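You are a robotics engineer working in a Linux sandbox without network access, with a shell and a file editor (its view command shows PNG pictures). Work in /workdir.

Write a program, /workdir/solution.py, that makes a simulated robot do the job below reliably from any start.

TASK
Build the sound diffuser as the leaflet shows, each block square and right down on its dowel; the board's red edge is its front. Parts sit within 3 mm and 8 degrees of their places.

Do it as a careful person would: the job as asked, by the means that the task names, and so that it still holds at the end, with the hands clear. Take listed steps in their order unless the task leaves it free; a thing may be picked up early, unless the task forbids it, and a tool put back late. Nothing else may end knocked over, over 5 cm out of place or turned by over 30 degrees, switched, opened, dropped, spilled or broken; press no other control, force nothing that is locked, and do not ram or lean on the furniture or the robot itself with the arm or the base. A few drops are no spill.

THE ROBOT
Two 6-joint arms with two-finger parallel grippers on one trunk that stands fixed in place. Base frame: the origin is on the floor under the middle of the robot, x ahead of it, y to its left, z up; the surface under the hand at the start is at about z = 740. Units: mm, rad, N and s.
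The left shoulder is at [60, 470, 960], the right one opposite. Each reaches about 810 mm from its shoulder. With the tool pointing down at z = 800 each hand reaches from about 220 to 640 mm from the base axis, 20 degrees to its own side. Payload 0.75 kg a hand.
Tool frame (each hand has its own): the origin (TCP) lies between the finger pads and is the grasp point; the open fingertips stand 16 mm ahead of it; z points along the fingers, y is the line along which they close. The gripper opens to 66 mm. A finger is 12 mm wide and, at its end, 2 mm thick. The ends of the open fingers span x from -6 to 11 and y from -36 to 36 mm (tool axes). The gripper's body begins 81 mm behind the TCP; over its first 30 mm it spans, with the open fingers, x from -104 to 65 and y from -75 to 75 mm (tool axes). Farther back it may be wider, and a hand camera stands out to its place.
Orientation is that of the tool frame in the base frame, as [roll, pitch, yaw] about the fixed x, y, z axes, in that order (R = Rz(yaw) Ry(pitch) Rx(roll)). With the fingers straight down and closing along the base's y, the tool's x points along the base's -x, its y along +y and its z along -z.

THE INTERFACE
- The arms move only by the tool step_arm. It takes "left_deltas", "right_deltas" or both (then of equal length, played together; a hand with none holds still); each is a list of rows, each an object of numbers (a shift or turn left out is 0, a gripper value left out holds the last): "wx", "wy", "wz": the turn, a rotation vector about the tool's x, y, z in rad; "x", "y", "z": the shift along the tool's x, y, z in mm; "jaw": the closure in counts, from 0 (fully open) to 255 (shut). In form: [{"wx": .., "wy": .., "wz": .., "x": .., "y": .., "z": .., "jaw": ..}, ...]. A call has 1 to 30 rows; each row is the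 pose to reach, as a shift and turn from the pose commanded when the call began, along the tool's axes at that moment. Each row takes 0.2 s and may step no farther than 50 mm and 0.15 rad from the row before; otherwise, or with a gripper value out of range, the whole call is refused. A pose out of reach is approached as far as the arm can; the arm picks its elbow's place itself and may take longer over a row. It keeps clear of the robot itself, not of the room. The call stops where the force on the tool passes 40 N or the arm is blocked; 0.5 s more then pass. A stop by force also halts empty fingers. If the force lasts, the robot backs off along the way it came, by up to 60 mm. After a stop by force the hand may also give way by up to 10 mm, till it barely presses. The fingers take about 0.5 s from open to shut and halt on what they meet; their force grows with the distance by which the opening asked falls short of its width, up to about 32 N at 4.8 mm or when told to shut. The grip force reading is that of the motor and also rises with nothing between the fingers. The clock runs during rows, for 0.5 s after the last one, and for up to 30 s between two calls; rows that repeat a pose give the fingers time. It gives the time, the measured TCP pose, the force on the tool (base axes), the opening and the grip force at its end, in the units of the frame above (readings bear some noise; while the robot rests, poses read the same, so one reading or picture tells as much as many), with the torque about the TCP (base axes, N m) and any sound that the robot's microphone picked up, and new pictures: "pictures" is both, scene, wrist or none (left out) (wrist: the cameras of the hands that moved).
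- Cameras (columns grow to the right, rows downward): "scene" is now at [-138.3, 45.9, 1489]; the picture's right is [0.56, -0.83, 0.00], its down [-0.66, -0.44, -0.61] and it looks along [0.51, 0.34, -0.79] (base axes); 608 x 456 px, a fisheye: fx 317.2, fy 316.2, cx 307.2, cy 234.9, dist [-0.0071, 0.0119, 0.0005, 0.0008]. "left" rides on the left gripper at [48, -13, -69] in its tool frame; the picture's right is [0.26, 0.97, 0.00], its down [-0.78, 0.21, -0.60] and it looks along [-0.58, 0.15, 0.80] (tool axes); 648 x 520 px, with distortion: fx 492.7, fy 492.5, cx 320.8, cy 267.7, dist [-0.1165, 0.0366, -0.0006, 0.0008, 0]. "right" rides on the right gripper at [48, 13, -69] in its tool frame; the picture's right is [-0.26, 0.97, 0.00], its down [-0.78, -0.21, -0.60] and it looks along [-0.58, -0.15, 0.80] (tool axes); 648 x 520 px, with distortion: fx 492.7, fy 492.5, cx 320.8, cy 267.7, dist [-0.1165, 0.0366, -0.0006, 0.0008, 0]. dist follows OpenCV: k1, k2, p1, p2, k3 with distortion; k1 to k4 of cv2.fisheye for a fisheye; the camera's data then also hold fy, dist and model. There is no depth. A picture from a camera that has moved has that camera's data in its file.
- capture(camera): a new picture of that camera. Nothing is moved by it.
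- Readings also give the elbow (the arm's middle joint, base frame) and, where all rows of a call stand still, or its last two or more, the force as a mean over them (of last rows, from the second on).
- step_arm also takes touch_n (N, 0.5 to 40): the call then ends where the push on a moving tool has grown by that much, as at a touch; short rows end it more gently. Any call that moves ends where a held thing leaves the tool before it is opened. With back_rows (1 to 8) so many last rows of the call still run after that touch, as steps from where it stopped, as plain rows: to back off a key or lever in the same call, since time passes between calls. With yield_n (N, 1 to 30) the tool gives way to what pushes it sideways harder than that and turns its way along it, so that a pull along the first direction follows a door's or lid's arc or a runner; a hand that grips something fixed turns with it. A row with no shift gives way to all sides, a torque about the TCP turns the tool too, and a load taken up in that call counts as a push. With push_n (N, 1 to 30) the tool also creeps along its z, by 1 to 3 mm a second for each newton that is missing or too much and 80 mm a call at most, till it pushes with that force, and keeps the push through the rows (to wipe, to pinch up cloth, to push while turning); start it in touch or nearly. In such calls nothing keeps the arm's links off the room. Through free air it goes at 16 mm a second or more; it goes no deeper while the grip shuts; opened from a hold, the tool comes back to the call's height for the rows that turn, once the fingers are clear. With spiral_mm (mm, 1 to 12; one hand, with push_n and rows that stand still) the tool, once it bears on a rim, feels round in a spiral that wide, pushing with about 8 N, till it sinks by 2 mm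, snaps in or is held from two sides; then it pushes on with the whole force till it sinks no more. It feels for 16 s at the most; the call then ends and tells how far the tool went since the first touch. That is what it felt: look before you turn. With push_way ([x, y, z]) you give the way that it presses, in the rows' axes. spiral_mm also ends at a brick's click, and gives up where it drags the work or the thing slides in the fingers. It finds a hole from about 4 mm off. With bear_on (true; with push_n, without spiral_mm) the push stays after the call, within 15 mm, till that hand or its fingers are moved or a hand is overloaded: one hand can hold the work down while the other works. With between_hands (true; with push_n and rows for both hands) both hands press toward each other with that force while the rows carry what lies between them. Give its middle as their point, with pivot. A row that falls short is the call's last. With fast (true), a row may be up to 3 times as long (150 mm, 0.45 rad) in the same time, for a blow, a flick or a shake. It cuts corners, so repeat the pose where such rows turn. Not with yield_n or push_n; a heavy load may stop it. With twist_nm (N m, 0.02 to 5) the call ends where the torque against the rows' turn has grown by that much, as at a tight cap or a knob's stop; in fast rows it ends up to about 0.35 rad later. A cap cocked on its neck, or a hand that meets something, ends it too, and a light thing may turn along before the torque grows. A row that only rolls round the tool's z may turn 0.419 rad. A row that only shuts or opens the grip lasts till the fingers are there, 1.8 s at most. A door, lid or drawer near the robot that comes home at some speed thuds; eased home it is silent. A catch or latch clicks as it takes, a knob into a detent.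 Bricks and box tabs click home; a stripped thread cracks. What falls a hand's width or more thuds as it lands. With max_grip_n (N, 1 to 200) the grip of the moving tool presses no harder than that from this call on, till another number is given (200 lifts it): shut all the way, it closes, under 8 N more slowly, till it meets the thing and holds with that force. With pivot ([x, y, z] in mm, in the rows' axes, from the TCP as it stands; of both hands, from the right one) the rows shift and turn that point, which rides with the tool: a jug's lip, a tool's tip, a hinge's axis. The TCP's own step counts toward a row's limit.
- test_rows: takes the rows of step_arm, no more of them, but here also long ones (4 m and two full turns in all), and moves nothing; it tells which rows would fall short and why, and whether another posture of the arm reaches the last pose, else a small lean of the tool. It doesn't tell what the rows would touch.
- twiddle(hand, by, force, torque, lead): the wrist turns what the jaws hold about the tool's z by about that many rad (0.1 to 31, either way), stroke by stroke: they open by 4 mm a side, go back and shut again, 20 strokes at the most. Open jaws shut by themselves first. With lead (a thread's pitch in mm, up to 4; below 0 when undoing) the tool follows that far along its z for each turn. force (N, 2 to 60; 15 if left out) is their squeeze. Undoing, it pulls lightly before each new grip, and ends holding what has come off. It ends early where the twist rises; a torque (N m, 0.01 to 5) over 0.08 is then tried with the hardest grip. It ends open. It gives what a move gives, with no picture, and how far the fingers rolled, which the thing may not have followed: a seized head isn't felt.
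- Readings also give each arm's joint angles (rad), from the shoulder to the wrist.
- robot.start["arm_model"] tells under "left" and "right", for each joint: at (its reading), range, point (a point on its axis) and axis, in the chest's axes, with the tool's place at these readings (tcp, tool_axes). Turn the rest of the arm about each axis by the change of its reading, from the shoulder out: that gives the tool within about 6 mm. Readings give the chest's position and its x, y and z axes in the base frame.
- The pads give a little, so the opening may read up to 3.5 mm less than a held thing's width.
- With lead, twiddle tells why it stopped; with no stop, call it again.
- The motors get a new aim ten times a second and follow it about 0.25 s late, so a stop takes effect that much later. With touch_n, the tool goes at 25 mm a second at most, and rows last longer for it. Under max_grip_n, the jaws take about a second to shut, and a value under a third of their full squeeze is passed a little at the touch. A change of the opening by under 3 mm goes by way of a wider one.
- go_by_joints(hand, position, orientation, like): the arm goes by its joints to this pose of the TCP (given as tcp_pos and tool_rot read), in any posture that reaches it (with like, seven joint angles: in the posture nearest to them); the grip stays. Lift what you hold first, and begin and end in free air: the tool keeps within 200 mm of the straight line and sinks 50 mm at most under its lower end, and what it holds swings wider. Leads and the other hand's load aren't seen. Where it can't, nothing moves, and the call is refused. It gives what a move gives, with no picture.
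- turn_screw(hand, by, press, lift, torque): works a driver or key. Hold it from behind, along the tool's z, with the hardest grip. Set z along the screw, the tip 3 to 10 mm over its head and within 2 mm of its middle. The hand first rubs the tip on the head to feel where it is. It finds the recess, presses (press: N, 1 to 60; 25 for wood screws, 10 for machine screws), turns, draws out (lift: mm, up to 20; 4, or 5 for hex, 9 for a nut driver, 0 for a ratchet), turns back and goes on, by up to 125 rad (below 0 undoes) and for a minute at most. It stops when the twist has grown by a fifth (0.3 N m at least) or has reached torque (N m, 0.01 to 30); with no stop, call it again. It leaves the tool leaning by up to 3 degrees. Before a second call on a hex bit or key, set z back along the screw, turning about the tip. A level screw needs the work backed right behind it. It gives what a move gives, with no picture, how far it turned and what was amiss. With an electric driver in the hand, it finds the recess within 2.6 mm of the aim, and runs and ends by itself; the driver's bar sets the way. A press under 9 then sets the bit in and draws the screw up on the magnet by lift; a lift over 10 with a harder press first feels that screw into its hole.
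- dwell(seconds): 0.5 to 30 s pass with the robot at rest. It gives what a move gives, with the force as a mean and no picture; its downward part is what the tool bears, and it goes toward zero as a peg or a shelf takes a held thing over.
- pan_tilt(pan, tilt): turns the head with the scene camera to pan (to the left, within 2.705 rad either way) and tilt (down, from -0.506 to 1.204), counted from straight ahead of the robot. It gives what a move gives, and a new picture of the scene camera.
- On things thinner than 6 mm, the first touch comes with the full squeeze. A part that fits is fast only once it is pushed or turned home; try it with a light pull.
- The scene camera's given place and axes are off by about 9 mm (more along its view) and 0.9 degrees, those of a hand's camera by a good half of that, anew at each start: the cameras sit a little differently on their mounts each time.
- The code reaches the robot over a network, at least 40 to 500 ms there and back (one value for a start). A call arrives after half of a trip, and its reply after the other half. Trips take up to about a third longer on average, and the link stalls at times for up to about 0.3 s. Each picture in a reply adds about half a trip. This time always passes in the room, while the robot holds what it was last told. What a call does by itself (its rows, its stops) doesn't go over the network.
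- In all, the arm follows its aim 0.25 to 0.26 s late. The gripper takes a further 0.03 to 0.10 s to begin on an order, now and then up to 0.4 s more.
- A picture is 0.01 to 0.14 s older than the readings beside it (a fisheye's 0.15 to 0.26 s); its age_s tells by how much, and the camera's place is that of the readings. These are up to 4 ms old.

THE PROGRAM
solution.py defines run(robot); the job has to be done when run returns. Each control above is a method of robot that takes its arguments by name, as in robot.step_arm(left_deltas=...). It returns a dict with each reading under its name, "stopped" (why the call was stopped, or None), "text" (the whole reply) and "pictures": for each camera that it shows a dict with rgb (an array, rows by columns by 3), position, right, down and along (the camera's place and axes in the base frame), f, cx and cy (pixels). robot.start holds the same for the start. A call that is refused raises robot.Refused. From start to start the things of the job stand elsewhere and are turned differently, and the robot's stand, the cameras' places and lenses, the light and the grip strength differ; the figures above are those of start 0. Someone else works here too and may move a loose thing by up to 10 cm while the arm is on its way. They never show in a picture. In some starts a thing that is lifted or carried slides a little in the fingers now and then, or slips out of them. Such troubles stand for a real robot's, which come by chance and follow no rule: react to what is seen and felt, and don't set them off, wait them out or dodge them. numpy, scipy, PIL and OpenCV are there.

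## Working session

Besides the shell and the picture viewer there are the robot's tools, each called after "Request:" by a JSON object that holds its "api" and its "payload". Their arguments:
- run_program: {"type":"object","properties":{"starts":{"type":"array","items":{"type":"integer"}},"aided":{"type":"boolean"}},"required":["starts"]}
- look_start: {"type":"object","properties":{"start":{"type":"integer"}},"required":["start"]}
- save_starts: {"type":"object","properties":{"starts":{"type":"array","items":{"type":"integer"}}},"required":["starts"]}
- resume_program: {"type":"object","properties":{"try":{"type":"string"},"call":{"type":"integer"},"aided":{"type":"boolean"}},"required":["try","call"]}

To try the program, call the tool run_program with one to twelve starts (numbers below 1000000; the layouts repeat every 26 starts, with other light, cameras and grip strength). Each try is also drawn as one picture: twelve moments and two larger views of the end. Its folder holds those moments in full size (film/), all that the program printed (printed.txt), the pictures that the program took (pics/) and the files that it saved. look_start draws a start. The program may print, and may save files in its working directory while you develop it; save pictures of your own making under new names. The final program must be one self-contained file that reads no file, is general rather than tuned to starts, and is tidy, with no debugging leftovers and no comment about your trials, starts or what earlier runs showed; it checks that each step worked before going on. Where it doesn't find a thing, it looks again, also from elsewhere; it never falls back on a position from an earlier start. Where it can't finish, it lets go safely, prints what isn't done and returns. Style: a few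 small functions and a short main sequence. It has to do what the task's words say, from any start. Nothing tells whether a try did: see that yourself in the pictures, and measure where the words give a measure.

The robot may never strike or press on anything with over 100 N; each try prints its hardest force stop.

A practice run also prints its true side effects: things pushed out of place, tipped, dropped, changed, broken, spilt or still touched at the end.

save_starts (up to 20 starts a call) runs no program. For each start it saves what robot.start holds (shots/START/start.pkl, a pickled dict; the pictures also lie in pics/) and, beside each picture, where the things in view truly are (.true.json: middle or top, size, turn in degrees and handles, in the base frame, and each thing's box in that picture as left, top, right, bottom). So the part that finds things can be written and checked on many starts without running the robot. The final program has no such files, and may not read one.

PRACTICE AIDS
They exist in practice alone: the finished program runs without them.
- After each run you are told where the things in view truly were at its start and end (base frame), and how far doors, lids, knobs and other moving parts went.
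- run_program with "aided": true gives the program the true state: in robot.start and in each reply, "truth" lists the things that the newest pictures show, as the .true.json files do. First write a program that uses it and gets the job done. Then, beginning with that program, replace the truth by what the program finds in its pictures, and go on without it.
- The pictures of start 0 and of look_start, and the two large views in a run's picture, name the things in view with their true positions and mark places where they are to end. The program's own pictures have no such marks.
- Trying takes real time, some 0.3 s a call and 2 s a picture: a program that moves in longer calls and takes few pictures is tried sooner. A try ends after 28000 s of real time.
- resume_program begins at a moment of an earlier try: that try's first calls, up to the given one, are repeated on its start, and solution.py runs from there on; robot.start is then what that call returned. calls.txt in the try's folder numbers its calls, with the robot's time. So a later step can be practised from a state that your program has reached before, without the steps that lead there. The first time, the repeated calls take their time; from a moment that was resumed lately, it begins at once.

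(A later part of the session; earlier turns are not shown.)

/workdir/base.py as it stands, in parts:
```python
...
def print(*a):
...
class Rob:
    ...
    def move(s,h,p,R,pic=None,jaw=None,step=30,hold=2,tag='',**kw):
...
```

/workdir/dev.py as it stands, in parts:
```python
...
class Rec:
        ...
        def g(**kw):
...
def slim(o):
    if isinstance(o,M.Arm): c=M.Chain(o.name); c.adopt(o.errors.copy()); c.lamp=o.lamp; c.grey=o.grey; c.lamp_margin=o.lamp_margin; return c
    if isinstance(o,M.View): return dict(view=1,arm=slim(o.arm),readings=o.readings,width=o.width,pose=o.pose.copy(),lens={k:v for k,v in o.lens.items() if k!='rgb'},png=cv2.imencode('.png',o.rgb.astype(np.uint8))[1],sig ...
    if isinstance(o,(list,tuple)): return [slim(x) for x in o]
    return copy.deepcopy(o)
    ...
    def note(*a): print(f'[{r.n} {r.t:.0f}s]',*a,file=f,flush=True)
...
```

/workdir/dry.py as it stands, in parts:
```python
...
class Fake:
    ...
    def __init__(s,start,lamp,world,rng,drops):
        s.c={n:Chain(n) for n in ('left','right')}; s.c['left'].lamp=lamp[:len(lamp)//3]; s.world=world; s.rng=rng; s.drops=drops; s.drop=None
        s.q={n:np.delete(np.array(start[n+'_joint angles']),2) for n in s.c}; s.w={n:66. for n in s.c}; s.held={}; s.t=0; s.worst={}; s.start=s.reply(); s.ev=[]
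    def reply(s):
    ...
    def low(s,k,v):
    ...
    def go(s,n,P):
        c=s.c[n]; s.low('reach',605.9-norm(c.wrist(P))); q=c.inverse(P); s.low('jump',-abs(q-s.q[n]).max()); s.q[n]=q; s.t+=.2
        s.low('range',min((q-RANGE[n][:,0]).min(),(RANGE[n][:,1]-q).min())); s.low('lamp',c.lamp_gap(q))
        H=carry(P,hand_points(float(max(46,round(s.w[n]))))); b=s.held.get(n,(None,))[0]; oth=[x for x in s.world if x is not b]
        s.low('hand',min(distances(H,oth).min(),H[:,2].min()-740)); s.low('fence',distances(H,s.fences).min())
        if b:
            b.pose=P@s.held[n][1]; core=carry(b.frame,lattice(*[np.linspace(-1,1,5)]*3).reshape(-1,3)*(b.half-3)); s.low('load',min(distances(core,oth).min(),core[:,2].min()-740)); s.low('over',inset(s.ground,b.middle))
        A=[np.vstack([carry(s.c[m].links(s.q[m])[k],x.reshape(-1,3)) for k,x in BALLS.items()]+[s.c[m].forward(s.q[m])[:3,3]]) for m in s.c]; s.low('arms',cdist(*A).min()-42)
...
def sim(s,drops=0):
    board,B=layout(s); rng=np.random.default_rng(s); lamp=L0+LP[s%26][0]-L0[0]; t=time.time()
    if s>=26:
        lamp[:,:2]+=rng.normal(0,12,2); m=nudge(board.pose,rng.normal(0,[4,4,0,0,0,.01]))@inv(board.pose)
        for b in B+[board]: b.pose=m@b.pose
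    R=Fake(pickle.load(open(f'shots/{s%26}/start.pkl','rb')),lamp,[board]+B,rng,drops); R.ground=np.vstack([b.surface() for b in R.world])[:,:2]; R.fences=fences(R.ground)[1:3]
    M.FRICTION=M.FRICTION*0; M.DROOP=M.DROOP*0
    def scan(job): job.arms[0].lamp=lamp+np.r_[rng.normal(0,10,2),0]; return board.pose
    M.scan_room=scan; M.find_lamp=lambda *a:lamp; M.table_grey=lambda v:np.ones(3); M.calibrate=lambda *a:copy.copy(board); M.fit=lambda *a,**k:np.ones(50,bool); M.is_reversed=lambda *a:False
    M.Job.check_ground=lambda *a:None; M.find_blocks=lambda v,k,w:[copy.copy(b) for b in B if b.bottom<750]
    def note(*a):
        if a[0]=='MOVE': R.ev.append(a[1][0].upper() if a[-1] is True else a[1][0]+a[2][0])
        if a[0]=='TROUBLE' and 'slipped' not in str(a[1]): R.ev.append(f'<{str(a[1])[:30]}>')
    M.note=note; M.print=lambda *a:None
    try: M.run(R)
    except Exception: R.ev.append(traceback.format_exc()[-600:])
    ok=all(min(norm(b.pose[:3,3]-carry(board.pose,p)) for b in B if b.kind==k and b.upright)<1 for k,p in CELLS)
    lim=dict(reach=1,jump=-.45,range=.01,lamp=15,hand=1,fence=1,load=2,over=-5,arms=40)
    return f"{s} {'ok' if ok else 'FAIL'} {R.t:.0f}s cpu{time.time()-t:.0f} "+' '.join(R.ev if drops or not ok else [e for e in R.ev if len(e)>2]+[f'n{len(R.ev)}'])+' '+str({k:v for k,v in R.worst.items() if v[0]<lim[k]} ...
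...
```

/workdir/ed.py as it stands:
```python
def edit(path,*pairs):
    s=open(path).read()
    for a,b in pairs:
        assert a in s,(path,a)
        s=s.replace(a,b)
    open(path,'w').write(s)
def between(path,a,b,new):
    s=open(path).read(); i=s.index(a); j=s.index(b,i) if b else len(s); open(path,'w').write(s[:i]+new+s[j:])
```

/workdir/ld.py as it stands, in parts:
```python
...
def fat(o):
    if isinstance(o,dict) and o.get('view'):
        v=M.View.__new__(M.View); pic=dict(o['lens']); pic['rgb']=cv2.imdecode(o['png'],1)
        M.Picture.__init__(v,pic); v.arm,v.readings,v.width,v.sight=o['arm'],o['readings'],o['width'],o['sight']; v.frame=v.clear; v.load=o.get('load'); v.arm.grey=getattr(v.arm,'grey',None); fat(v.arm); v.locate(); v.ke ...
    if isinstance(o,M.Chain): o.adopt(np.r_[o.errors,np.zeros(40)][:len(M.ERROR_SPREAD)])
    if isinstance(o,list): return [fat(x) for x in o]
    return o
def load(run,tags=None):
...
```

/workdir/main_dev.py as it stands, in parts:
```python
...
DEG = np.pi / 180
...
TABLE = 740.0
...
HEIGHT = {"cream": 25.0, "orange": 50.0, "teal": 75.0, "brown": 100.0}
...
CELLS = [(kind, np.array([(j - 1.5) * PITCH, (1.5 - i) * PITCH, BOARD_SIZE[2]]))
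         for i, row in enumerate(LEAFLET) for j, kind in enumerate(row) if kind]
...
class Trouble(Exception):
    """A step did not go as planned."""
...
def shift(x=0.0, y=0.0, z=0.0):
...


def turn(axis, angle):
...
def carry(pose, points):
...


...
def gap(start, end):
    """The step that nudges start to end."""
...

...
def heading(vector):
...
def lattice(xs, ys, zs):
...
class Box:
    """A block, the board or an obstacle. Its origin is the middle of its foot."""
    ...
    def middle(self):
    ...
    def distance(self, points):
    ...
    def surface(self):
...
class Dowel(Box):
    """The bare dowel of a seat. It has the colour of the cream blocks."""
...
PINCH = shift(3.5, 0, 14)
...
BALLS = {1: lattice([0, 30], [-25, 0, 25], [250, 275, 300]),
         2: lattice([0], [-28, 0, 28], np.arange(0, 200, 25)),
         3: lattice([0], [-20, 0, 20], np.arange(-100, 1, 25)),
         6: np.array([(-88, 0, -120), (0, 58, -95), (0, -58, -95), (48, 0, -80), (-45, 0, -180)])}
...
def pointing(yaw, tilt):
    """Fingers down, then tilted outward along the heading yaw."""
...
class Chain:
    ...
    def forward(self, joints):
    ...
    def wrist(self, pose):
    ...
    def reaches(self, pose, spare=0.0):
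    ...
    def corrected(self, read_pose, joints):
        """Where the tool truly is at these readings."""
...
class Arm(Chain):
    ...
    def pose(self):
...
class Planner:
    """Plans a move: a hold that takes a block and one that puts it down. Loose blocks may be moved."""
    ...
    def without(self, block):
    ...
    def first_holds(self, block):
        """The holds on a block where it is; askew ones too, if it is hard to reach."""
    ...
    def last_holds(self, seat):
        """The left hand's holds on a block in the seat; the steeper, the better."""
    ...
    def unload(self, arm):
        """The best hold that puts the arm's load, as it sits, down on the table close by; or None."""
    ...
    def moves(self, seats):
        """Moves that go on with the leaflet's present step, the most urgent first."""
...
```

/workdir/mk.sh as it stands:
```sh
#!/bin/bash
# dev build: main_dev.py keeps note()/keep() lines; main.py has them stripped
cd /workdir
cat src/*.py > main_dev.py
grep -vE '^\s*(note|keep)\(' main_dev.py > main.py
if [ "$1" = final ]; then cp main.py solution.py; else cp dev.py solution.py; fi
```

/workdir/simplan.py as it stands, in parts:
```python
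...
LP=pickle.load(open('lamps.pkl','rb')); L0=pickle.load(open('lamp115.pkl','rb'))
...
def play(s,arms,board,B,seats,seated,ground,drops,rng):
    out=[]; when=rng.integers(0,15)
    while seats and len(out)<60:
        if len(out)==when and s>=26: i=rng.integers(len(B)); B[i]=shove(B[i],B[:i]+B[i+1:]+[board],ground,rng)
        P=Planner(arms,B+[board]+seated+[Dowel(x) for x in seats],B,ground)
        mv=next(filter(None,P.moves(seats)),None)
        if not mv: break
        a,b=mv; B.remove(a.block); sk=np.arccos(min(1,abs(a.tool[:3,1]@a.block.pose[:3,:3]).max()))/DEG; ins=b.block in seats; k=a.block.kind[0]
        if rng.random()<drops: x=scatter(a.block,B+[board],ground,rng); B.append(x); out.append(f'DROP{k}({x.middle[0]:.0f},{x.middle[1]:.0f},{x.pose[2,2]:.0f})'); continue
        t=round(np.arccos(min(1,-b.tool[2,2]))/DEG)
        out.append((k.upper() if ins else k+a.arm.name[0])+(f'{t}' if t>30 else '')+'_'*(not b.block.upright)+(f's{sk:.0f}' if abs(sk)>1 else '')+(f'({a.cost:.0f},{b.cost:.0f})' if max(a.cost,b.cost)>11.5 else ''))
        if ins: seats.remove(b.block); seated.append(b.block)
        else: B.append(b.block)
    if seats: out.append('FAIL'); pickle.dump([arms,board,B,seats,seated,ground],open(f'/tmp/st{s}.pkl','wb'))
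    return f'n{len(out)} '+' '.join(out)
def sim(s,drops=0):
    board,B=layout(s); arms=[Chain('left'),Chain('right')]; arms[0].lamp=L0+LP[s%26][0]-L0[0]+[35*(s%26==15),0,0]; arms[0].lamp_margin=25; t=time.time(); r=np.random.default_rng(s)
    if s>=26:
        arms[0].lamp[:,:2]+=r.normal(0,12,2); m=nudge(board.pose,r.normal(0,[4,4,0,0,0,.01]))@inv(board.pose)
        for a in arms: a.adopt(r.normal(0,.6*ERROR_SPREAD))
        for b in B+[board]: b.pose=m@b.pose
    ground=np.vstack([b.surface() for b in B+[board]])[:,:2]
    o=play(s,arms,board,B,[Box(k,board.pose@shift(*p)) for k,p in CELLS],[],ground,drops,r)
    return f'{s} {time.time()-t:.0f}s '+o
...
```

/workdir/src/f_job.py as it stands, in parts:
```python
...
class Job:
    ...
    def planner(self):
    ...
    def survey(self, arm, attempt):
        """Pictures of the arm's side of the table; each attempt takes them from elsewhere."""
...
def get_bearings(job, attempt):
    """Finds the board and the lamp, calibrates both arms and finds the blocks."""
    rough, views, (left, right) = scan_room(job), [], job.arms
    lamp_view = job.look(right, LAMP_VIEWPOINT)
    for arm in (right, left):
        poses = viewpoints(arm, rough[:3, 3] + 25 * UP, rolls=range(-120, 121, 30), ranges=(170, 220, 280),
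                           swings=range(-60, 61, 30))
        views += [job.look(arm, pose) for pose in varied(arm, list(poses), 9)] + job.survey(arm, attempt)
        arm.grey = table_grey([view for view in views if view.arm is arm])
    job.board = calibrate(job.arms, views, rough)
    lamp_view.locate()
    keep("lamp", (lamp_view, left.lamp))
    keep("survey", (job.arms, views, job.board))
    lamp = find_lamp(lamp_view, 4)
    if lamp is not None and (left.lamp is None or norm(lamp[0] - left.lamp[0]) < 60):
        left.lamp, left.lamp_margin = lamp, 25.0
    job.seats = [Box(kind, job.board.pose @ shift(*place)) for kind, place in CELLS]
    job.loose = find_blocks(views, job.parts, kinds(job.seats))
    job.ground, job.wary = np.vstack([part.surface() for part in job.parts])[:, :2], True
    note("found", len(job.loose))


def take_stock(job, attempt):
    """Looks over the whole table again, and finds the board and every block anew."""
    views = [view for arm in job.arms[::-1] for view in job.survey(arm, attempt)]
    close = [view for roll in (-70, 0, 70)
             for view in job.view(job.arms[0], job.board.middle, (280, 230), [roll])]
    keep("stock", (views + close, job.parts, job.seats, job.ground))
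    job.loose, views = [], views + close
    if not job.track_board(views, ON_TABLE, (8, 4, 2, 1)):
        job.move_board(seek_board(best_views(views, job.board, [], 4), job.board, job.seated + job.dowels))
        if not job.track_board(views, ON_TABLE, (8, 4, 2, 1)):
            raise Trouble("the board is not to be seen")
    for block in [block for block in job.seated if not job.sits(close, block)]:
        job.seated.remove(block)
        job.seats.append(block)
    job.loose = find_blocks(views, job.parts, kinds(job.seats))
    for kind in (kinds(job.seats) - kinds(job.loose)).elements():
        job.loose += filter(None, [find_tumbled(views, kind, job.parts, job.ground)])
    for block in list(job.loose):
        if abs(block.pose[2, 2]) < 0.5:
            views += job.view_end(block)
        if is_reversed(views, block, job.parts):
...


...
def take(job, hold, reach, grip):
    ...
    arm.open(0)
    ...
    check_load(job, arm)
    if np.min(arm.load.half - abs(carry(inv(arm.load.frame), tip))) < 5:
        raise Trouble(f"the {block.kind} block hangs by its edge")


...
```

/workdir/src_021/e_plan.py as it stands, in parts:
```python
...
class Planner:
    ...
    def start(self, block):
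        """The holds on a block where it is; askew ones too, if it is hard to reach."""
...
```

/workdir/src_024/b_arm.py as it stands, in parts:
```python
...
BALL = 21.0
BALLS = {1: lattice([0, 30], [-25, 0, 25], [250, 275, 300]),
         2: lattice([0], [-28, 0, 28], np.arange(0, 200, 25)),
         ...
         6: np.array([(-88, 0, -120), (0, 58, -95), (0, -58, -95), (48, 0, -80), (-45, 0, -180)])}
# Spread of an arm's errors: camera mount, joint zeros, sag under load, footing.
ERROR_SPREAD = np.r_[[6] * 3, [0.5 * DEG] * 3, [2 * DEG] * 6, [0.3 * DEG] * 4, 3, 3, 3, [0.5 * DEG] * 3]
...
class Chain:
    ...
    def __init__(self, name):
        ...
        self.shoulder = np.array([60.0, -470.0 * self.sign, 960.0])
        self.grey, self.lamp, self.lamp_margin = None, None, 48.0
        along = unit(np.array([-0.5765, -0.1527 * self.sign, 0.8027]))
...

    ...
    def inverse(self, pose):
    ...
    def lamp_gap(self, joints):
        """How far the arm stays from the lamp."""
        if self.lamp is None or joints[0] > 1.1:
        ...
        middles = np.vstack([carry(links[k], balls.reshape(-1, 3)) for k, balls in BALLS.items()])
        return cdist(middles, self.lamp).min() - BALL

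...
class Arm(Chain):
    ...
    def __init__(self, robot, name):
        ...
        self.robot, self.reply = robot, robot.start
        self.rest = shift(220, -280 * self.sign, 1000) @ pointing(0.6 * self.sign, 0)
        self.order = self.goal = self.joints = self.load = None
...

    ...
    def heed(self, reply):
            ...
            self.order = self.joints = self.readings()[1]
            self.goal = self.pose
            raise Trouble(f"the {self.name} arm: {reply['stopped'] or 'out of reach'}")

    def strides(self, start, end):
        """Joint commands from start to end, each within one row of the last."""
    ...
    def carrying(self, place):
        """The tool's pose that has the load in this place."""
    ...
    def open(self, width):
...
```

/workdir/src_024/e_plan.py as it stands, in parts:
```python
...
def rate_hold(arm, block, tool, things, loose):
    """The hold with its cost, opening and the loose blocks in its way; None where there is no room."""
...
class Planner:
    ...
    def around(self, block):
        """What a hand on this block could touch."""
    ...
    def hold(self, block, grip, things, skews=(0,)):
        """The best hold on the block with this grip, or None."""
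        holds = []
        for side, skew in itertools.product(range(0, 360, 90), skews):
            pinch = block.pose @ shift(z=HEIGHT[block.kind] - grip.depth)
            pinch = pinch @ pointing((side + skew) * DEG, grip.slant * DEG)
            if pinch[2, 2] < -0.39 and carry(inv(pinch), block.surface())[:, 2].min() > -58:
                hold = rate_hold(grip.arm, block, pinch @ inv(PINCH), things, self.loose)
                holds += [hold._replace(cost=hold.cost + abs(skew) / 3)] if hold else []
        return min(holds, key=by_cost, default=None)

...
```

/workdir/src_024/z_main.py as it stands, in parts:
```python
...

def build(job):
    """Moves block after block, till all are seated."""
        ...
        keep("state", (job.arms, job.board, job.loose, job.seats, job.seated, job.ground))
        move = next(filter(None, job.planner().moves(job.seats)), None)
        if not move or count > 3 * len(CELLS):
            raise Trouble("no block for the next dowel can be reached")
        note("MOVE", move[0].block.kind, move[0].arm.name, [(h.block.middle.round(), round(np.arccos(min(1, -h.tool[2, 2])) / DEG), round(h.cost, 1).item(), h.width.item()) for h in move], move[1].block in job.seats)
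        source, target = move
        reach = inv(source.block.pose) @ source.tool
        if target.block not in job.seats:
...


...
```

```bash
cd /workdir && cp -r src src_025 && grep " lamp " runs/025_start1052/out.txt && python3 - <<'E'
from ed import *
edit('src/b_arm.py',
 ("lattice([0, 30], [-25, 0, 25], [250, 275, 300])","lattice([-8, 30], [-39, -13, 13, 39], [260, 285, 310])"),
 ("""            self.goal = self.pose
            raise Trouble(f"the {self.name} arm""","""            self.goal = self.pose
            if "blocked" in reply["text"] and self.lamp_gap(self.inverse(self.pose)) < 40:
                self.lamp_margin += 6
            raise Trouble(f"the {self.name} arm"""))
edit('src/f_job.py',
 ("if np.min(arm.load.half - abs(carry(inv(arm.load.frame), tip))) < 5:",
  "if np.min(arm.load.half - abs(carry(inv(arm.load.frame), [tip, tip / 2])), axis=1).max() < 5:"))
edit('src/e_plan.py',
 ("""        holds = []
        for stop, side in itertools.product(stops, range(0, 360, 90)):
            place = Box(stop.kind, stop.pose @ turn("z", side * DEG))
            if hold := rate_hold(arm, place, arm.carrying(place), self.around(place), []):
                way = norm(gap(held.pose, place.pose) / np.repeat([15, 0.2], 3))
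                holds.append(hold._replace(cost=hold.cost + way - 10 * place.upright))
        return min(holds, key=by_cost, default=None)
""","""        flat = [stop.pose @ turn("z", side * DEG) for stop in stops for side in range(0, 360, 90)]
        as_held = [shift(*(stop.middle - held.middle)[:2], TABLE + 4 - held.bottom) @ held.pose for stop in stops]
        holds = []
        for extra, poses in ((0, flat), (100, as_held)):
            for place in (Box(held.kind, pose) for pose in poses):
                if hold := rate_hold(arm, place, arm.carrying(place), self.around(place), []):
                    way = norm(gap(held.pose, place.pose) / np.repeat([15, 0.2], 3))
                    holds.append(hold._replace(cost=hold.cost + extra + way - 10 * place.upright))
        return min(holds, key=by_cost, default=None)
"""))
E
./mk.sh; python3 - <<'E'
from ld import *
import re
LA={}
for d in sorted(glob.glob('runs/02[1-5]*')):
    try: LA[int(d.split('start')[1])%26]=next(load(d[5:],('state',)))[2][0][0].lamp
    except Exception as e: print(d,e)
print(sorted(LA), {k:v[0].round().tolist() for k,v in sorted(LA.items())})
pickle.dump(LA,open('lamps3.pkl','wb'))
E
```

```text
[3 5s] lamp [ 320.  422. 1304.] 42.0 0.42
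[146 326s] lamp [ 306.  416. 1304.] 39.0 0.37
[0, 1, 2, 3, 4, 5, 6, 7, 8, 9, 10, 11, 12, 13, 14, 15, 16, 17, 18, 19, 20, 21, 22, 24, 25] {0: [251.0, 474.0, 1301.0], 1: [249.0, 477.0, 1301.0], 2: [199.0, 478.0, 1301.0], 3: [202.0, 469.0, 1301.0], 4: [250.0, 476.0, 1301.0], 5: [206.0, 532.0, 1301.0], 6: [205.0, 478.0, 1301.0], 7: [253.0, 477.0, 1301.0], 8: [251.0, 480.0, 1301.0], 9: [202.0, 484.0, 1301.0], 10: [243.0, 474.0, 1301.0], 11: [252.0, 473.0, 1301.0], 12: [253.0, 481.0, 1301.0], 13: [260.0, 475.0, 1301.0], 14: [205.0, 535.0, 1301.0], 15: [198.0, 480.0, 1301.0], 16: [200.0, 487.0, 1301.0], 17: [200.0, 467.0, 1301.0], 18: [246.0, 474.0, 1301.0], 19: [251.0, 478.0, 1301.0], 20: [253.0, 475.0, 1301.0], 21: [259.0, 475.0, 1301.0], 22: [202.0, 481.0, 1301.0], 24: [243.0, 470.0, 1301.0], 25: [244.0, 476.0, 1301.0]}
```

```bash
cd /workdir && python3 - <<'E'
from ed import *
edit('simplan.py',("arms[0].lamp=L0+LP[s%26][0]-L0[0]+[35*(s%26==15),0,0]","arms[0].lamp=pickle.load(open('lamps3.pkl','rb'))[s%26]"),("r.normal(0,12,2)","r.normal(0,7,2)"))
edit('dry.py',("lamp=L0+LP[s%26][0]-L0[0];","lamp=pickle.load(open('lamps3.pkl','rb'))[s%26];"),("rng.normal(0,12,2)","rng.normal(0,7,2)"))
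E
time OMP_NUM_THREADS=1 timeout 570 python3 simplan.py 0 $(seq 26 77) > sim3.txt; cut -c1-200 sim3.txt
```

```text
26 27s n24 br C36 C C tl C bl O or O bl36 ol36 O T T T tl48 T B B br B br48 B
27 22s n21 C C C C or O ol O br ors8 O T T T T B B br B br60s8 B
28 24s n23 C C C bl cl42s8 C O or O or O T T bl T tl T B B br36 B br60s8 B
29 15s n18 C C C C O ol O ol O T T T T B B br B FAIL
30 17s n19 C C C cr C O O or O T T T T B36 B42 br48 B br48s8 B
31 16s n19 C C C cl C O or O ol O T T T T36 B B B br B
32 18s n21 C C C C O O or O T T tl36 T tls8 T B bl B br B br48 B
33 22s n22 C42 C C tl cl C bl O or O or O bl60s16(12,6) T T T T B B B br36 B
34 18s n20 br C C C cr C O O or O T T T T B B br42 B br48 B
35 14s n21 C C C cr C O or O or O T T tl T T36 B B br B br42 B
36 16s n21 C42 C C tl C36 or O bl O or O bl54s8 T T T T B B B br B
37 19s n20 br C C C C O or O bl O42 T T T T B B br B br54 B
38 20s n20 br C36 C C C or O O or O T T T T B B br B br54s8 B
39 16s n20 C C C C or O or O ol O bl54s8 T T T T B B B br54s8 B
40 10s n19 C C C C O or O ols8 O T T T tl T B B B36 br B
41 18s n21 C C C tl cl48 C O O or O T T T tls24(12,3) T B B br B br54 B
42 10s n19 C C C C O or O O T T T tl T B B42 br B br36 B
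43 26s n24 C C C tl cl42s16(12,5) C or O bl O or O T T T36 tl T B br B br B br42 B
44 13s n21 C C C C O or O bl ols16 O T T T T bl42 B B br B br36 B
45 19s n20 C C C C O or O bl ors8 O T T T T B B bl54 B br36s16 B
46 14s n21 C36 C C tl C O or O or O T T T T B36 bl B br B br48 B
47 21s n19 br C36 C C C O or O O T T T T B B br B br54s16 B
48 32s n22 C C C tl cl C O O or O T T T tl T B bl B br B br48 B
50 23s n22 bl42 C42 C C tl C O or O tl O T T T T B bl B br B br48s8 B
51 20s n21 C C C tl C or O or O tl O T T T T B B36 br B br48 B
52 18s n21 br C36 C C C or O bl O bl O T T T T B B br B br42 B
53 19s n21 C C C C or O ors16 O bl O T T T T B br B br B br54s8 B
54 21s n22 C C C tl bl C42(7,14) O or O or O T T T T B36 br B br42 B br54s16 B
55 18s n18 C C C C O ol O ol36s8 O T T T42 T42 B B br B FAIL
56 16s n20 C C C cr C O O or O T T T T B36 bl42 B br54s8 B bl54s24(14,6) B
57 16s n20 C C C cl C O ol O or O T T T tl T B B B br B
58 9s n19 C C C C O O or O T T T tl36 T bl42 B B B br B
59 26s n23 br C C C tl cl C or O bl O or O T T T T B B br54 B br54s8 B
60 18s n20 br C C C cr C O O or O T T T T B B br36 B br42 B
61 13s n21 C C C C O or O or O T T bl T tl T B B36 br B br36 B
62 13s n21 C42 C C tl C42(9,13) or O ol O or O T T T T B B br B br60 B
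63 19s n20 br C C C C O or O bl O36 T T T T B B br B bl54 B
64 22s n22 bl C36 C C bl C or O or O ol O T T T T B B br B br42 B
65 22s n20 C36 C C tl C or O O or O bl48s16 T T T T B B B br54s8 B
66 10s n17 C C C C O O or O T T T T B B B36 br B
67 20s n22 C C C tl cl48 C O or O or O T T T tls8 T B B br B br60 B
68 10s n18 C C C C O O or O T T T T B B br B br36 B
69 26s n24 C36 C C tl cl42s16(12,6) C or O bl O or O T T T tl T B br B br B br48 B
70 19s n21 C C C C O or O bl ols16 O T T T T bl42 B B br B br36 B
71 17s n20 C C C C O or O bl or O T T T T B B br B bl48s8 B
72 17s n21 br C C C cls8 C O or O or O T T T T bl60s16(12,6) B B B br B
73 28s n19 br C C C C O O or O T T T T B B brs8 B br66s16(13,6) B
74 26s n22 C36 C C tl cl C O or O O T T T tl T B bl B br B br48 B
76 17s n20 bl36 C36 C C C O or O tl O T T T T bl54s8 B B B br B
77 16s n21 C C C cl C or O or O tl O T T T T B br B B42 br48 B
real	7m43.959s
user	15m18.591s
sys	0m0.486s
```

```bash
cd /workdir && cat > /tmp/q.py <<'E'
from ld import *
for s in (29,55):
    arms,board,B,seats,seated,ground=pickle.load(open(f'/tmp/st{s}.pkl','rb'))
    print(s,[(b.kind,b.middle.round(),round(heading(b.pose[:,0])/DEG)) for b in B],[x.middle.round() for x in seats],board.middle,heading(board.pose[:,0])/DEG,arms[0].lamp[0],ground.min(0),ground.max(0))
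    for balls in (lattice([0, 30], [-25, 0, 25], [250, 275, 300]),lattice([-8, 30], [-39, -13, 13, 39], [260, 285, 310])):
        M.BALLS[1]=balls
        P=Planner(arms,B+[board]+seated+[Dowel(x) for x in seats],B,ground)
        print(' first',[(g.arm.name[0],g.slant,round(h.cost,1)) for g,h in P.first_holds(B[0]).items()])
        print(' last',[(g.slant,round(h.cost,1)) for g,h in P.without(B[0]).last_holds(seats[0]).items()])
    b=B[0]; a=arms[0]; P=Planner(arms,B+[board]+seated+[Dowel(x) for x in seats],B,ground); th=P.around(b)
    for side in range(0,360,90):
      for skew in (-24,-16,-8,0,8,16,24):
        row=[]
        for sl in range(0,70,6):
            tool=b.pose@shift(z=85)@pointing((side+skew)*DEG,sl*DEG)@inv(PINCH)
            w=max(norm(a.wrist(tool)),norm(a.wrist(shift(z=27)@tool)))
            row.append('  . ' if w>597.5 else '%3d%s'%(min(99,a.lamp_gap(a.inverse(tool)),a.lamp_gap(a.inverse(shift(z=27)@tool))),'*' if rate_hold(a,b,tool,th,[]) else ' '))
        if any(r.strip()!='.' for r in row): print('%4d'%(side+skew),''.join(row))
E
OMP_NUM_THREADS=1 python3 - < /tmp/q.py
```

```text
29 [('brown', array([613., -10., 790.]), -69)] [array([571., 196., 808.])] [511.34 136.33 749.  ] -90.02801354534103 [ 199.54  469.54 1301.  ] [ 260.59 -150.91] [660.23 369.9 ]
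 first [('r', 42, np.float64(3.5)), ('r', 48, np.float64(4.3)), ('r', -42, np.float64(4.7)), ('r', -48, np.float64(5.3)), ('r', 54, np.float64(5.4)), ('r', -54, np.float64(6.0)), ('r', 60, np.float64(7.0)), ('r', -60, np.float64(7.0)), ('r', -66, np.float64(8.2)), ('r', 66, np.float64(8.7))]
 last [(6, np.float64(4.8)), (12, np.float64(5.5))]
 first [('r', 42, np.float64(3.5)), ('r', 48, np.float64(4.3)), ('r', -42, np.float64(4.7)), ('r', -48, np.float64(5.3)), ('r', 54, np.float64(5.4)), ('r', -54, np.float64(6.0)), ('r', 60, np.float64(7.0)), ('r', -60, np.float64(7.0)), ('r', -66, np.float64(8.2)), ('r', 66, np.float64(8.7))]
 last []
  -8   .   .   .   .   .   .   .   .   .   .  99  96 
   0   .   .   .   .   .   .   .   .   .  89  80  78 
   8   .   .   .   .   .   .   .   .  86* 70  63  62 
  16   .   .   .   .   .   .   .  99* 75* 61  55  54 
  24   .   .   .   .   .   .   .  95* 72* 60  55  55 
  66   .   .   .   .   .   .   .   .   .   .  99  99 
55 [('brown', array([611.,  -4., 790.]), -70)] [array([571., 202., 808.])] [510.78 142.8  749.  ] -90.66933202007354 [ 208.18  448.36 1301.  ] [ 261.97 -143.43] [659.92 376.15]
 first [('r', 42, np.float64(3.5)), ('r', 48, np.float64(4.3)), ('r', -42, np.float64(4.7)), ('r', -48, np.float64(5.2)), ('r', 54, np.float64(5.3)), ('r', -54, np.float64(5.9)), ('r', 60, np.float64(6.8)), ('r', -60, np.float64(6.9)), ('r', -66, np.float64(8.1)), ('l', 48, np.float64(8.1)), ('r', 66, np.float64(8.5))]
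 last [(6, np.float64(4.8)), (12, np.float64(5.5))]
 first [('r', 42, np.float64(3.5)), ('r', 48, np.float64(4.3)), ('r', -42, np.float64(4.7)), ('r', -48, np.float64(5.2)), ('r', 54, np.float64(5.3)), ('r', -54, np.float64(5.9)), ('r', 60, np.float64(6.8)), ('r', -60, np.float64(6.9)), ('r', -66, np.float64(8.1)), ('l', 48, np.float64(8.1)), ('r', 66, np.float64(8.5))]
 last []
  -8   .   .   .   .   .   .   .   .   .   .  84  80 
   0   .   .   .   .   .   .   .   .  99* 88  81  80 
   8   .   .   .   .   .   .   .   .  82* 68  62  61 
  16   .   .   .   .   .   .   .  94* 69* 57  52  52 
  24   .   .   .   .   .   .   .  87* 65* 54  49  49 
  66   .   .   .   .   .   .   .   .   .   .  99  99 
```

```bash
cd /workdir && cat > /tmp/q.py <<'E'
from ld import *
for s in (29,):
    arms,board,B,seats,seated,ground=pickle.load(open(f'/tmp/st{s}.pkl','rb'))
    b=seats[0]; a=arms[0]; P=Planner(arms,[board]+seated+[Dowel(x) for x in seats],[],ground); th=P.around(b)
    tops=[t.top for t in th if t.kind in HEIGHT and t.distance(b.surface()).min()<10]; rise=max(tops)-b.bottom+12; print(rise)
    for balls in (lattice([0, 30], [-25, 0, 25], [250, 275, 300]),lattice([-8, 30], [-39, -13, 13, 39], [260, 285, 310])):
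      M.BALLS[1]=balls
      for side in range(0,360,90):
       for up in (0,rise/2,rise):
        row=[]
        for sl in range(0,60,6):
            tool=shift(z=up)@b.pose@shift(z=85)@pointing((side)*DEG,sl*DEG)@inv(PINCH)
            w=norm(a.wrist(tool)); q=a.inverse(tool)
            row.append('  . ' if w>597.5 else '%3d%s'%(min(99,a.lamp_gap(q)),'*' if a.reaches(tool) else ' '))
        print('%4d %3d'%(side,up),''.join(row),q)
E
OMP_NUM_THREADS=1 python3 - < /tmp/q.py; grep "MOVE brown" runs/024_start237/out.txt | cut -c1-150
```

```text
87.0
   0   0  65* 48* 37* 28* 24  20  19  21  13   4  [ 0.19  0.8   1.27  1.08  1.14 -1.91]
   0  43  65* 44* 29* 20  16  12  10   8   9   2  [ 0.19  0.72  1.25  1.04  1.18 -1.82]
   0  87   .   .  29* 17  12   7   6   3   3   4  [ 0.19  0.67  1.21  1.01  1.24 -1.73]
  90   0  68* 39* 24  18  21  23  25* 29* 32* 35* [ 0.67  0.56  1.74 -1.57  0.53  2.01]
  90  43   .  34* 18  18  19  23  22  25* 28* 31* [ 0.67  0.47  1.72 -1.39  0.54  1.79]
  90  87   .  35* 16  17  19  17  18  23  27* 31* [ 0.67  0.39  1.69 -1.21  0.57  1.58]
 180   0  59* 83*  .   .   .   .   .   .   .   .  [ 0.71  1.23  0.41 -0.77  2.07  2.11]
 180  43  57*  .   .   .   .   .   .   .   .   .  [ 0.71  1.16  0.41 -0.8   2.11  2.06]
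 180  87   .   .   .   .   .   .   .   .   .   .  [ 0.71  1.1   0.41 -0.83  2.16  2.  ]
 270   0  57*  .   .   .   .   .   .   .   .   .  [ 0.38  1.23  0.41  0.43  2.34 -2.61]
 270  43  54*  .   .   .   .   .   .   .   .   .  [ 0.38  1.17  0.41  0.46  2.4  -2.57]
 270  87   .   .   .   .   .   .   .   .   .   .  [ 0.38  1.11  0.41  0.49  2.45 -2.53]
   0   0  54* 37* 25* 16  10   8   8   7  10   4  [ 0.19  0.8   1.27  1.08  1.14 -1.91]
   0  43  54* 33* 19   7   2  -2  -4  -2   0   0  [ 0.19  0.72  1.25  1.04  1.18 -1.82]
   0  87   .   .  19   5   0  -6  -7 -10 -10  -7  [ 0.19  0.67  1.21  1.01  1.24 -1.73]
  90   0  57* 26*  6   0   4   7   8  12  15  19  [ 0.67  0.56  1.74 -1.57  0.53  2.01]
  90  43   .  20   0   0   2   6  11  15  19  22  [ 0.67  0.47  1.72 -1.39  0.54  1.79]
  90  87   .  21   0   2   3   8  16  19  23  27* [ 0.67  0.39  1.69 -1.21  0.57  1.58]
 180   0  48* 72*  .   .   .   .   .   .   .   .  [ 0.71  1.23  0.41 -0.77  2.07  2.11]
 180  43  46*  .   .   .   .   .   .   .   .   .  [ 0.71  1.16  0.41 -0.8   2.11  2.06]
 180  87   .   .   .   .   .   .   .   .   .   .  [ 0.71  1.1   0.41 -0.83  2.16  2.  ]
 270   0  45*  .   .   .   .   .   .   .   .   .  [ 0.38  1.23  0.41  0.43  2.34 -2.61]
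 270  43  42*  .   .   .   .   .   .   .   .   .  [ 0.38  1.17  0.41  0.46  2.4  -2.57]
 270  87   .   .   .   .   .   .   .   .   .   .  [ 0.38  1.11  0.41  0.49  2.45 -2.53]
[698 1251s] MOVE brown left [(array([477.,  -5., 790.]), 18, 2.2, 60.0), (array([530., 115., 809.]), 18, 4.4, 60.0)] True
[743 1320s] MOVE brown left [(array([641., 175., 790.]), 42, 4.7, 60.0), (array([571., 195., 809.]), 42, 9.5, 60.0)] True
[789 1393s] MOVE brown right [(array([607., -90., 790.]), 30, 2.8, 60.0), (array([332., 150., 790.]), 30, 2.5, 60.0)] False
[819 1449s] MOVE brown left [(array([332., 150., 790.]), 12, 2.3, 60.0), (array([449.,  76., 809.]), 12, 2.6, 60.0)] True
[859 1509s] MOVE brown right [(array([613., -10., 790.]), 42, 3.5, 60.0), (array([332., 186., 790.]), 42, 3.5, 60.0)] False
[890 1566s] MOVE brown left [(array([332., 186., 790.]), 12, 2.4, 60.0), (array([490., 156., 809.]), 12, 3.7, 60.0)] True
[1011 1819s] MOVE brown left [(array([299., 148., 759.]), 6, 2.7, 60.0), (array([332., 150., 759.]), 6, 2.1, 60.0)] False
[1129 2072s] MOVE brown right [(array([330., 150., 759.]), 36, 3.2, 60.0), (array([356., -78., 790.]), 54, 4.6, 60.0)] False
[1164 2134s] MOVE brown left [(array([356., -78., 790.]), 12, 1.9, 60.0), (array([490., 156., 809.]), 12, 3.7, 60.0)] True
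```

```bash
cd /workdir && python3 - <<'E'
from ed import *
edit('src/b_arm.py',
 ("""            if "blocked" in reply["text"] and self.lamp_gap(self.inverse(self.pose)) < 40:
                self.lamp_margin += 6
""","""            if "blocked" in reply["text"] and self.lamp_gap(self.inverse(self.pose)) < LAMP_MARGINS[0]:
                self.lamp_doubt += 8
"""),
 ("self.grey, self.lamp, self.lamp_margin = None, None, 48.0","self.grey, self.lamp, self.lamp_doubt, self.lamp_margin = None, None, 20.0, LAMP_MARGINS[0]"),
 ('''"""How far the arm stays from the lamp."""''','''"""How far the arm stays from the lamp at the least."""'''),
 ("return cdist(middles, self.lamp).min() - BALL","return cdist(middles, self.lamp).min() - BALL - self.lamp_doubt"),
 ("# Spread of an arm's errors","# How far the arm keeps from the lamp: as a rule, and where there is no other way.\nLAMP_MARGINS = (25.0, 20.0, 15.0)\n# Spread of an arm's errors"))
edit('src/f_job.py',
 ("left.lamp, left.lamp_margin = lamp, 25.0","left.lamp, left.lamp_doubt = lamp, 0.0"),
 ("""    views = [view for arm in job.arms[::-1] for view in job.survey(arm, attempt)]
""","""    job.arms[0].lamp_margin = LAMP_MARGINS[0]
    views = [view for arm in job.arms[::-1] for view in job.survey(arm, attempt)]
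"""))
edit('src/z_main.py',
 ("""def build(job):""",'''def next_move(job):
    """A hold that takes a block and one that puts it down, as far from the lamp as can be."""
    for margin in LAMP_MARGINS:
        job.arms[0].lamp_margin = margin
        if move := next(filter(None, job.planner().moves(job.seats)), None):
            note("MARGIN", margin) if margin < 25 else 0
            return move
    raise Trouble("no block for the next dowel can be reached")


def build(job):'''),
 ("""        move = next(filter(None, job.planner().moves(job.seats)), None)
        if not move or count > 3 * len(CELLS):
            raise Trouble("no block for the next dowel can be reached")
""","""        if count > 3 * len(CELLS):
            raise Trouble("moving the blocks about leads nowhere")
        source, target = move = next_move(job)
"""),
 ("        source, target = move\n",""))
edit('src/z_main.py',("source, target = move = next_move(job)","source, target = next_move(job)"),('''note("MOVE", move[0].block.kind, move[0].arm.name,''','''note("MOVE", source.block.kind, source.arm.name,'''),("for h in move], move[1].block","for h in (source, target)], target.block"))
edit('dev.py',("c.lamp_margin=o.lamp_margin;","c.lamp_margin=o.lamp_margin; c.lamp_doubt=o.lamp_doubt;"))
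edit('ld.py',("    if isinstance(o,M.Chain): o.adopt","    if isinstance(o,M.Chain): o.lamp_doubt=getattr(o,'lamp_doubt',0); o.adopt"))
edit('simplan.py',("        mv=next(filter(None,P.moves(seats)),None)\n","        for arms[0].lamp_margin in LAMP_MARGINS:\n            mv=next(filter(None,P.moves(seats)),None)\n            if mv: break\n            out.append('m')\n"),("arms[0].lamp_margin=25;","arms[0].lamp_doubt=0;"))
edit('dry.py',("s.world=world;","s.c['left'].lamp_doubt=0; s.world=world;"))
E
./mk.sh; time OMP_NUM_THREADS=1 timeout 570 python3 simplan.py 0 29 55 81 107 133 159 185 211 | cut -c1-200;  time OMP_NUM_THREADS=1 timeout 400 python3 dry.py 0 29 31 40 41 43 54 55 57 26 28 | cut -c1-300
```

```text
29 18s n21 C C C C O ol O ol O T T T T B B br B m br42 m B
55 18s n21 C C C C O ol O ol36s8 O T T T42 T42 B B br B m br42 m B
81 23s n20 C C C C O ol O ol36s8 O T T T T42 B bl B br B br42 B
107 20s n20 C C C C O ol O ol36s8 O T T T T42 B bl B br B br42 B
133 17s n20 C C C C O ol O ol36s8 O T T T36 T42 B br B br B br36 B
159 23s n21 C C C C or O ol O ol36s8 O T T T42 T42 B br B br B br42 B
185 16s n20 C C C C O ols8 O ol O T T T T42 B bl B br B br42 B
211 19s n21 C C C cl C O ol O ol36s8 O T T T36 T42 B bl B br B br42 B
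29 ok 1423s cpu26 n20 {'lamp': (-6.81, [], 0), 'arms': (18.72, ['build', 'put', 'travel', 'travel'], 19)}
31 ok 1393s cpu20 n19 {}
40 ok 1344s cpu17 n18 {}
41 ok 1495s cpu29 n21 {'lamp': (2.03, [], 0)}
43 ok 1629s cpu36 n23 {'lamp': (-6.43, [], 0), 'load': (1.87, ['build', 'put'], 23)}
54 ok 1615s cpu36 n23 {'lamp': (-6.08, [], 0), 'arms': (32.36, ['build', 'put', 'travel', 'travel'], 17)}
55 ok 1400s cpu26 n19 {'lamp': (-12.1, [], 0), 'arms': (18.72, ['build', 'put', 'travel', 'travel'], 18)}
57 ok 1413s cpu23 n19 {}
26 ok 1667s cpu38 n24 {}
28 ok 1589s cpu31 n22 {'lamp': (-3.96, [], 0)}
real	1m23.478s
user	2m33.892s
sys	0m0.099s

real	2m24.881s
user	4m39.375s
sys	0m0.306s
```

```bash
cd /workdir && cat > /tmp/q.py <<'E'
from ld import *
for d in sorted(glob.glob('runs/02[2-5]*')):
    run=d[5:]; s=int(run.split('start')[1])
    a=next(load(run,('state',)))[2][0][0]
    if a.lamp[0][0]>230: continue
    a.lamp=a.lamp[:len(a.lamp)//3]
    S=pickle.load(open(f'shots/{s%26}/start.pkl','rb')); q0=np.delete(S['left_joint angles'],2)
    L=pickle.load(open(d+'/rec.pkl','rb')); q1=np.delete(L[0][2]['left_joint angles'],2)
    print(run,s%26,q0[:3],q1[:3],[round(a.lamp_gap(q)) for q in np.linspace(q0,q1,9)],L[0][2]['time'])
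E
OMP_NUM_THREADS=1 python3 - < /tmp/q.py; head -3 runs/024_start237/calls.txt | cut -c1-250;  ls shots | wc -l
```

```text
022_start1005 17 [0.58 0.   1.52] [ 0.86 -0.33  2.12] [-3, 4, 14, 25, 35, 46, 56, 63, 67] 1.5
022_start119 15 [0.59 0.   1.62] [ 0.87 -0.33  2.12] [-3, 7, 15, 25, 36, 44, 54, 60, 65] 1.4
022_start139 9 [0.73 0.21 1.41] [ 0.86 -0.33  2.12] [42, 44, 48, 53, 59, 66, 71, 74, 76] 1.5
022_start152 22 [0.69 0.04 1.64] [ 0.87 -0.33  2.12] [29, 35, 44, 52, 60, 66, 69, 72, 75] 1.5
023_start214 6 [0.7  0.11 1.57] [ 0.87 -0.33  2.12] [35, 41, 46, 54, 62, 67, 70, 73, 76] 1.5
023_start224 16 [0.67 0.01 1.83] [ 0.86 -0.33  2.12] [39, 43, 48, 55, 61, 67, 71, 74, 77] 1.4
023_start225 17 [0.58 0.   1.52] [ 0.86 -0.33  2.12] [-9, -3, 7, 17, 28, 39, 50, 58, 63] 1.6
024_start236 2 [ 0.58 -0.03  1.53] [ 0.87 -0.33  2.12] [-3, 7, 20, 30, 39, 51, 61, 70, 74] 1.6
024_start237 3 [ 0.57 -0.02  1.6 ] [ 0.87 -0.33  2.12] [-8, 0, 12, 22, 33, 43, 54, 61, 67] 1.1
024_start239 5 [ 0.48 -0.01  1.81] [ 0.86 -0.33  2.12] [30, 41, 53, 65, 76, 87, 97, 106, 112] 1.4
025_start1042 2 [ 0.58 -0.03  1.53] [ 0.87 -0.33  2.12] [-5, 6, 19, 29, 38, 50, 59, 66, 70] 1.7
025_start1045 5 [ 0.48 -0.01  1.81] [ 0.87 -0.33  2.12] [27, 38, 49, 62, 73, 84, 94, 103, 109] 1.7
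025_start1055 15 [0.59 0.   1.62] [ 0.87 -0.33  2.12] [8, 18, 27, 37, 46, 56, 63, 67, 71] 1.6
1 1.1 s go_by_joints
2 3.4 s go_by_joints
3 4.7 s pan_tilt
25
```

```bash
cd /workdir && cat > /tmp/q.py <<'E'
import dry
from dry import *
og=Fake.go
W=[1e9]
def go(s,n,P):
    og(s,n,P)
    v=s.worst['arms'][0]
    if v<W[0]: W[:]=[v,n,[s.c[m].forward(s.q[m])[:3,2:].T.round(1) for m in s.c],dict(s.q)]
Fake.go=go
print(sim(29)); print(W)
E
OMP_NUM_THREADS=1 python3 - < /tmp/q.py
```

```text
29 ok 1423s cpu29 n20 {'lamp': (-6.81, [], 0), 'arms': (18.72, ['build', 'put', 'travel', 'travel'], 19)}
[18.72, 'right', [array([[   0.,   -0.,   -1.],
       [ 220.,  280., 1000.]]), array([[  0.2,   0.7,  -0.7],
       [330.4, 203.4, 975.9]])], {'left': array([ 0.87, -0.35,  2.13,  0.  ,  1.36,  0.27]), 'right': array([ 1.16,  0.99,  0.46,  0.14,  0.88, -0.21])}]
```

```bash
cd /workdir && python3 - <<'E'
from ed import *
edit('src/b_arm.py',("pointing(0.6 * self.sign, 0)","pointing(-0.2 * self.sign, 0)"))
edit('src/e_plan.py',("""        as_held = [shift(*(stop.middle - held.middle)[:2], TABLE + 4 - held.bottom) @ held.pose for stop in stops]
""","""        as_held = [shift(*(stop.middle - held.middle)[:2], TABLE + 4 - held.bottom) @ held.pose
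                   for stop in stops]
"""))
edit('dry.py',("s.low('lamp',c.lamp_gap(q))","s.low('lamp',c.lamp_gap(q) if s.t>10 else 99)"),("lamp=15","lamp=19"))
E
./mk.sh; time OMP_NUM_THREADS=1 timeout 560 python3 dry.py 0 29 54 55 43 81 107 31 40 41 35| cut -c1-300
```

```text
29 ok 1429s cpu27 n20 {'lamp': (17.8, ['build', 'put', 'travel', 'travel'], 5)}
54 ok 1622s cpu34 n23 {'lamp': (17.01, ['build', 'take', 'travel', 'travel'], 4)}
55 ok 1410s cpu24 n19 {'lamp': (14.34, ['build', 'put', 'travel', 'travel'], 5)}
43 ok 1636s cpu37 n23 {'load': (1.87, ['build', 'put'], 23)}
81 ok 1448s cpu29 n20 {}
107 ok 1489s cpu32 n20 {'lamp': (17.12, ['build', 'check_seats', 'view', 'look', 'travel', 'travel'], 5)}
31 ok 1399s cpu21 n19 {}
40 ok 1351s cpu18 n18 {'lamp': (15.66, ['build', 'put', 'travel', 'travel'], 12)}
41 ok 1505s cpu28 n21 {'lamp': (18.03, ['build', 'take', 'travel', 'travel'], 16)}
35 ok 1483s cpu20 n20 {}
real	2m19.500s
user	4m27.940s
sys	0m0.250s
```

```bash
cd /workdir && cat > /tmp/q.py <<'E'
from ld import *
import time
K=list(load('025_start1052',('state','load')))
arms,board,B,seats,seated,ground=[k for k in K if k[0]=='state'][-1][2]
v,blk,parts=K[-1][2]
a=arms[0]; a.pose=a.corrected(*v.readings); a.load=Box(blk.kind,inv(a.pose)@blk.pose); tip=PINCH[:3,3]
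print(np.min(a.load.half - abs(carry(inv(a.load.frame), [tip, tip / 2])), axis=1))
P=Planner(arms,parts+[Dowel(x) for x in seats],[p for p in parts[1:] if p.bottom<745],ground)
t=time.time(); h=P.unload(a); print(h.cost,h.block.middle,h.block.bottom,h.width,h.rise,time.time()-t)
for sw in (30,60,85,-60,-85):
  for kind in ('cream','brown'):
    a.load=Box(kind,PINCH@turn('y',sw*DEG)@turn('x',np.pi)@shift(z=-HEIGHT[kind]+8)); a.pose=shift(z=100)@a.corrected(*v.readings)
    h=P.unload(a); print(sw,kind,h and (round(h.cost),h.block.middle,h.block.pose[2,2].round(2)))
E
OMP_NUM_THREADS=1 python3 - < /tmp/q.py; ./mk.sh final; wc -l solution.py; awk 'length>110' solution.py; grep -n "note\|keep(" solution.py; python3 -c "import solution"
```

```text
[ 3.68 10.81]
1495 solution.pyTraceback (most recent call last):
  File "<stdin>", line 9, in <module>
  File "/workdir/main_dev.py", line 1108, in unload
    if hold := rate_hold(arm, place, arm.carrying(place), self.around(place), []):
                                     ^^^^^^^^^^^^
AttributeError: 'Chain' object has no attribute 'carrying'
```

```bash
cd /workdir && sed -i 's/^import time/import time; Chain.carrying=Arm.carrying/' /tmp/q.py && OMP_NUM_THREADS=1 python3 - < /tmp/q.py
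```

```text
[ 3.68 10.81]
95.12256043846423 [368.85 -52.54 756.64] 744.0 52.0 33.46232843750954 2.0194618701934814
30 cream (1, array([366.06, -51.23, 752.5 ]), np.float64(1.0))
30 brown (-3, array([352.51, -43.24, 790.  ]), np.float64(1.0))
60 cream (15, array([416.,  30., 759.]), np.float64(0.0))
60 brown (6, array([368., -66., 790.]), np.float64(1.0))
85 cream (11, array([380.,   6., 759.]), np.float64(0.0))
85 brown (14, array([416.,  30., 790.]), np.float64(1.0))
-60 cream (11, array([368., -66., 759.]), np.float64(0.0))
-60 brown (9, array([392., -30., 790.]), np.float64(1.0))
-85 cream (11, array([380.,   6., 759.]), np.float64(0.0))
-85 brown (16, array([380.,   6., 759.]), np.float64(0.0))
```

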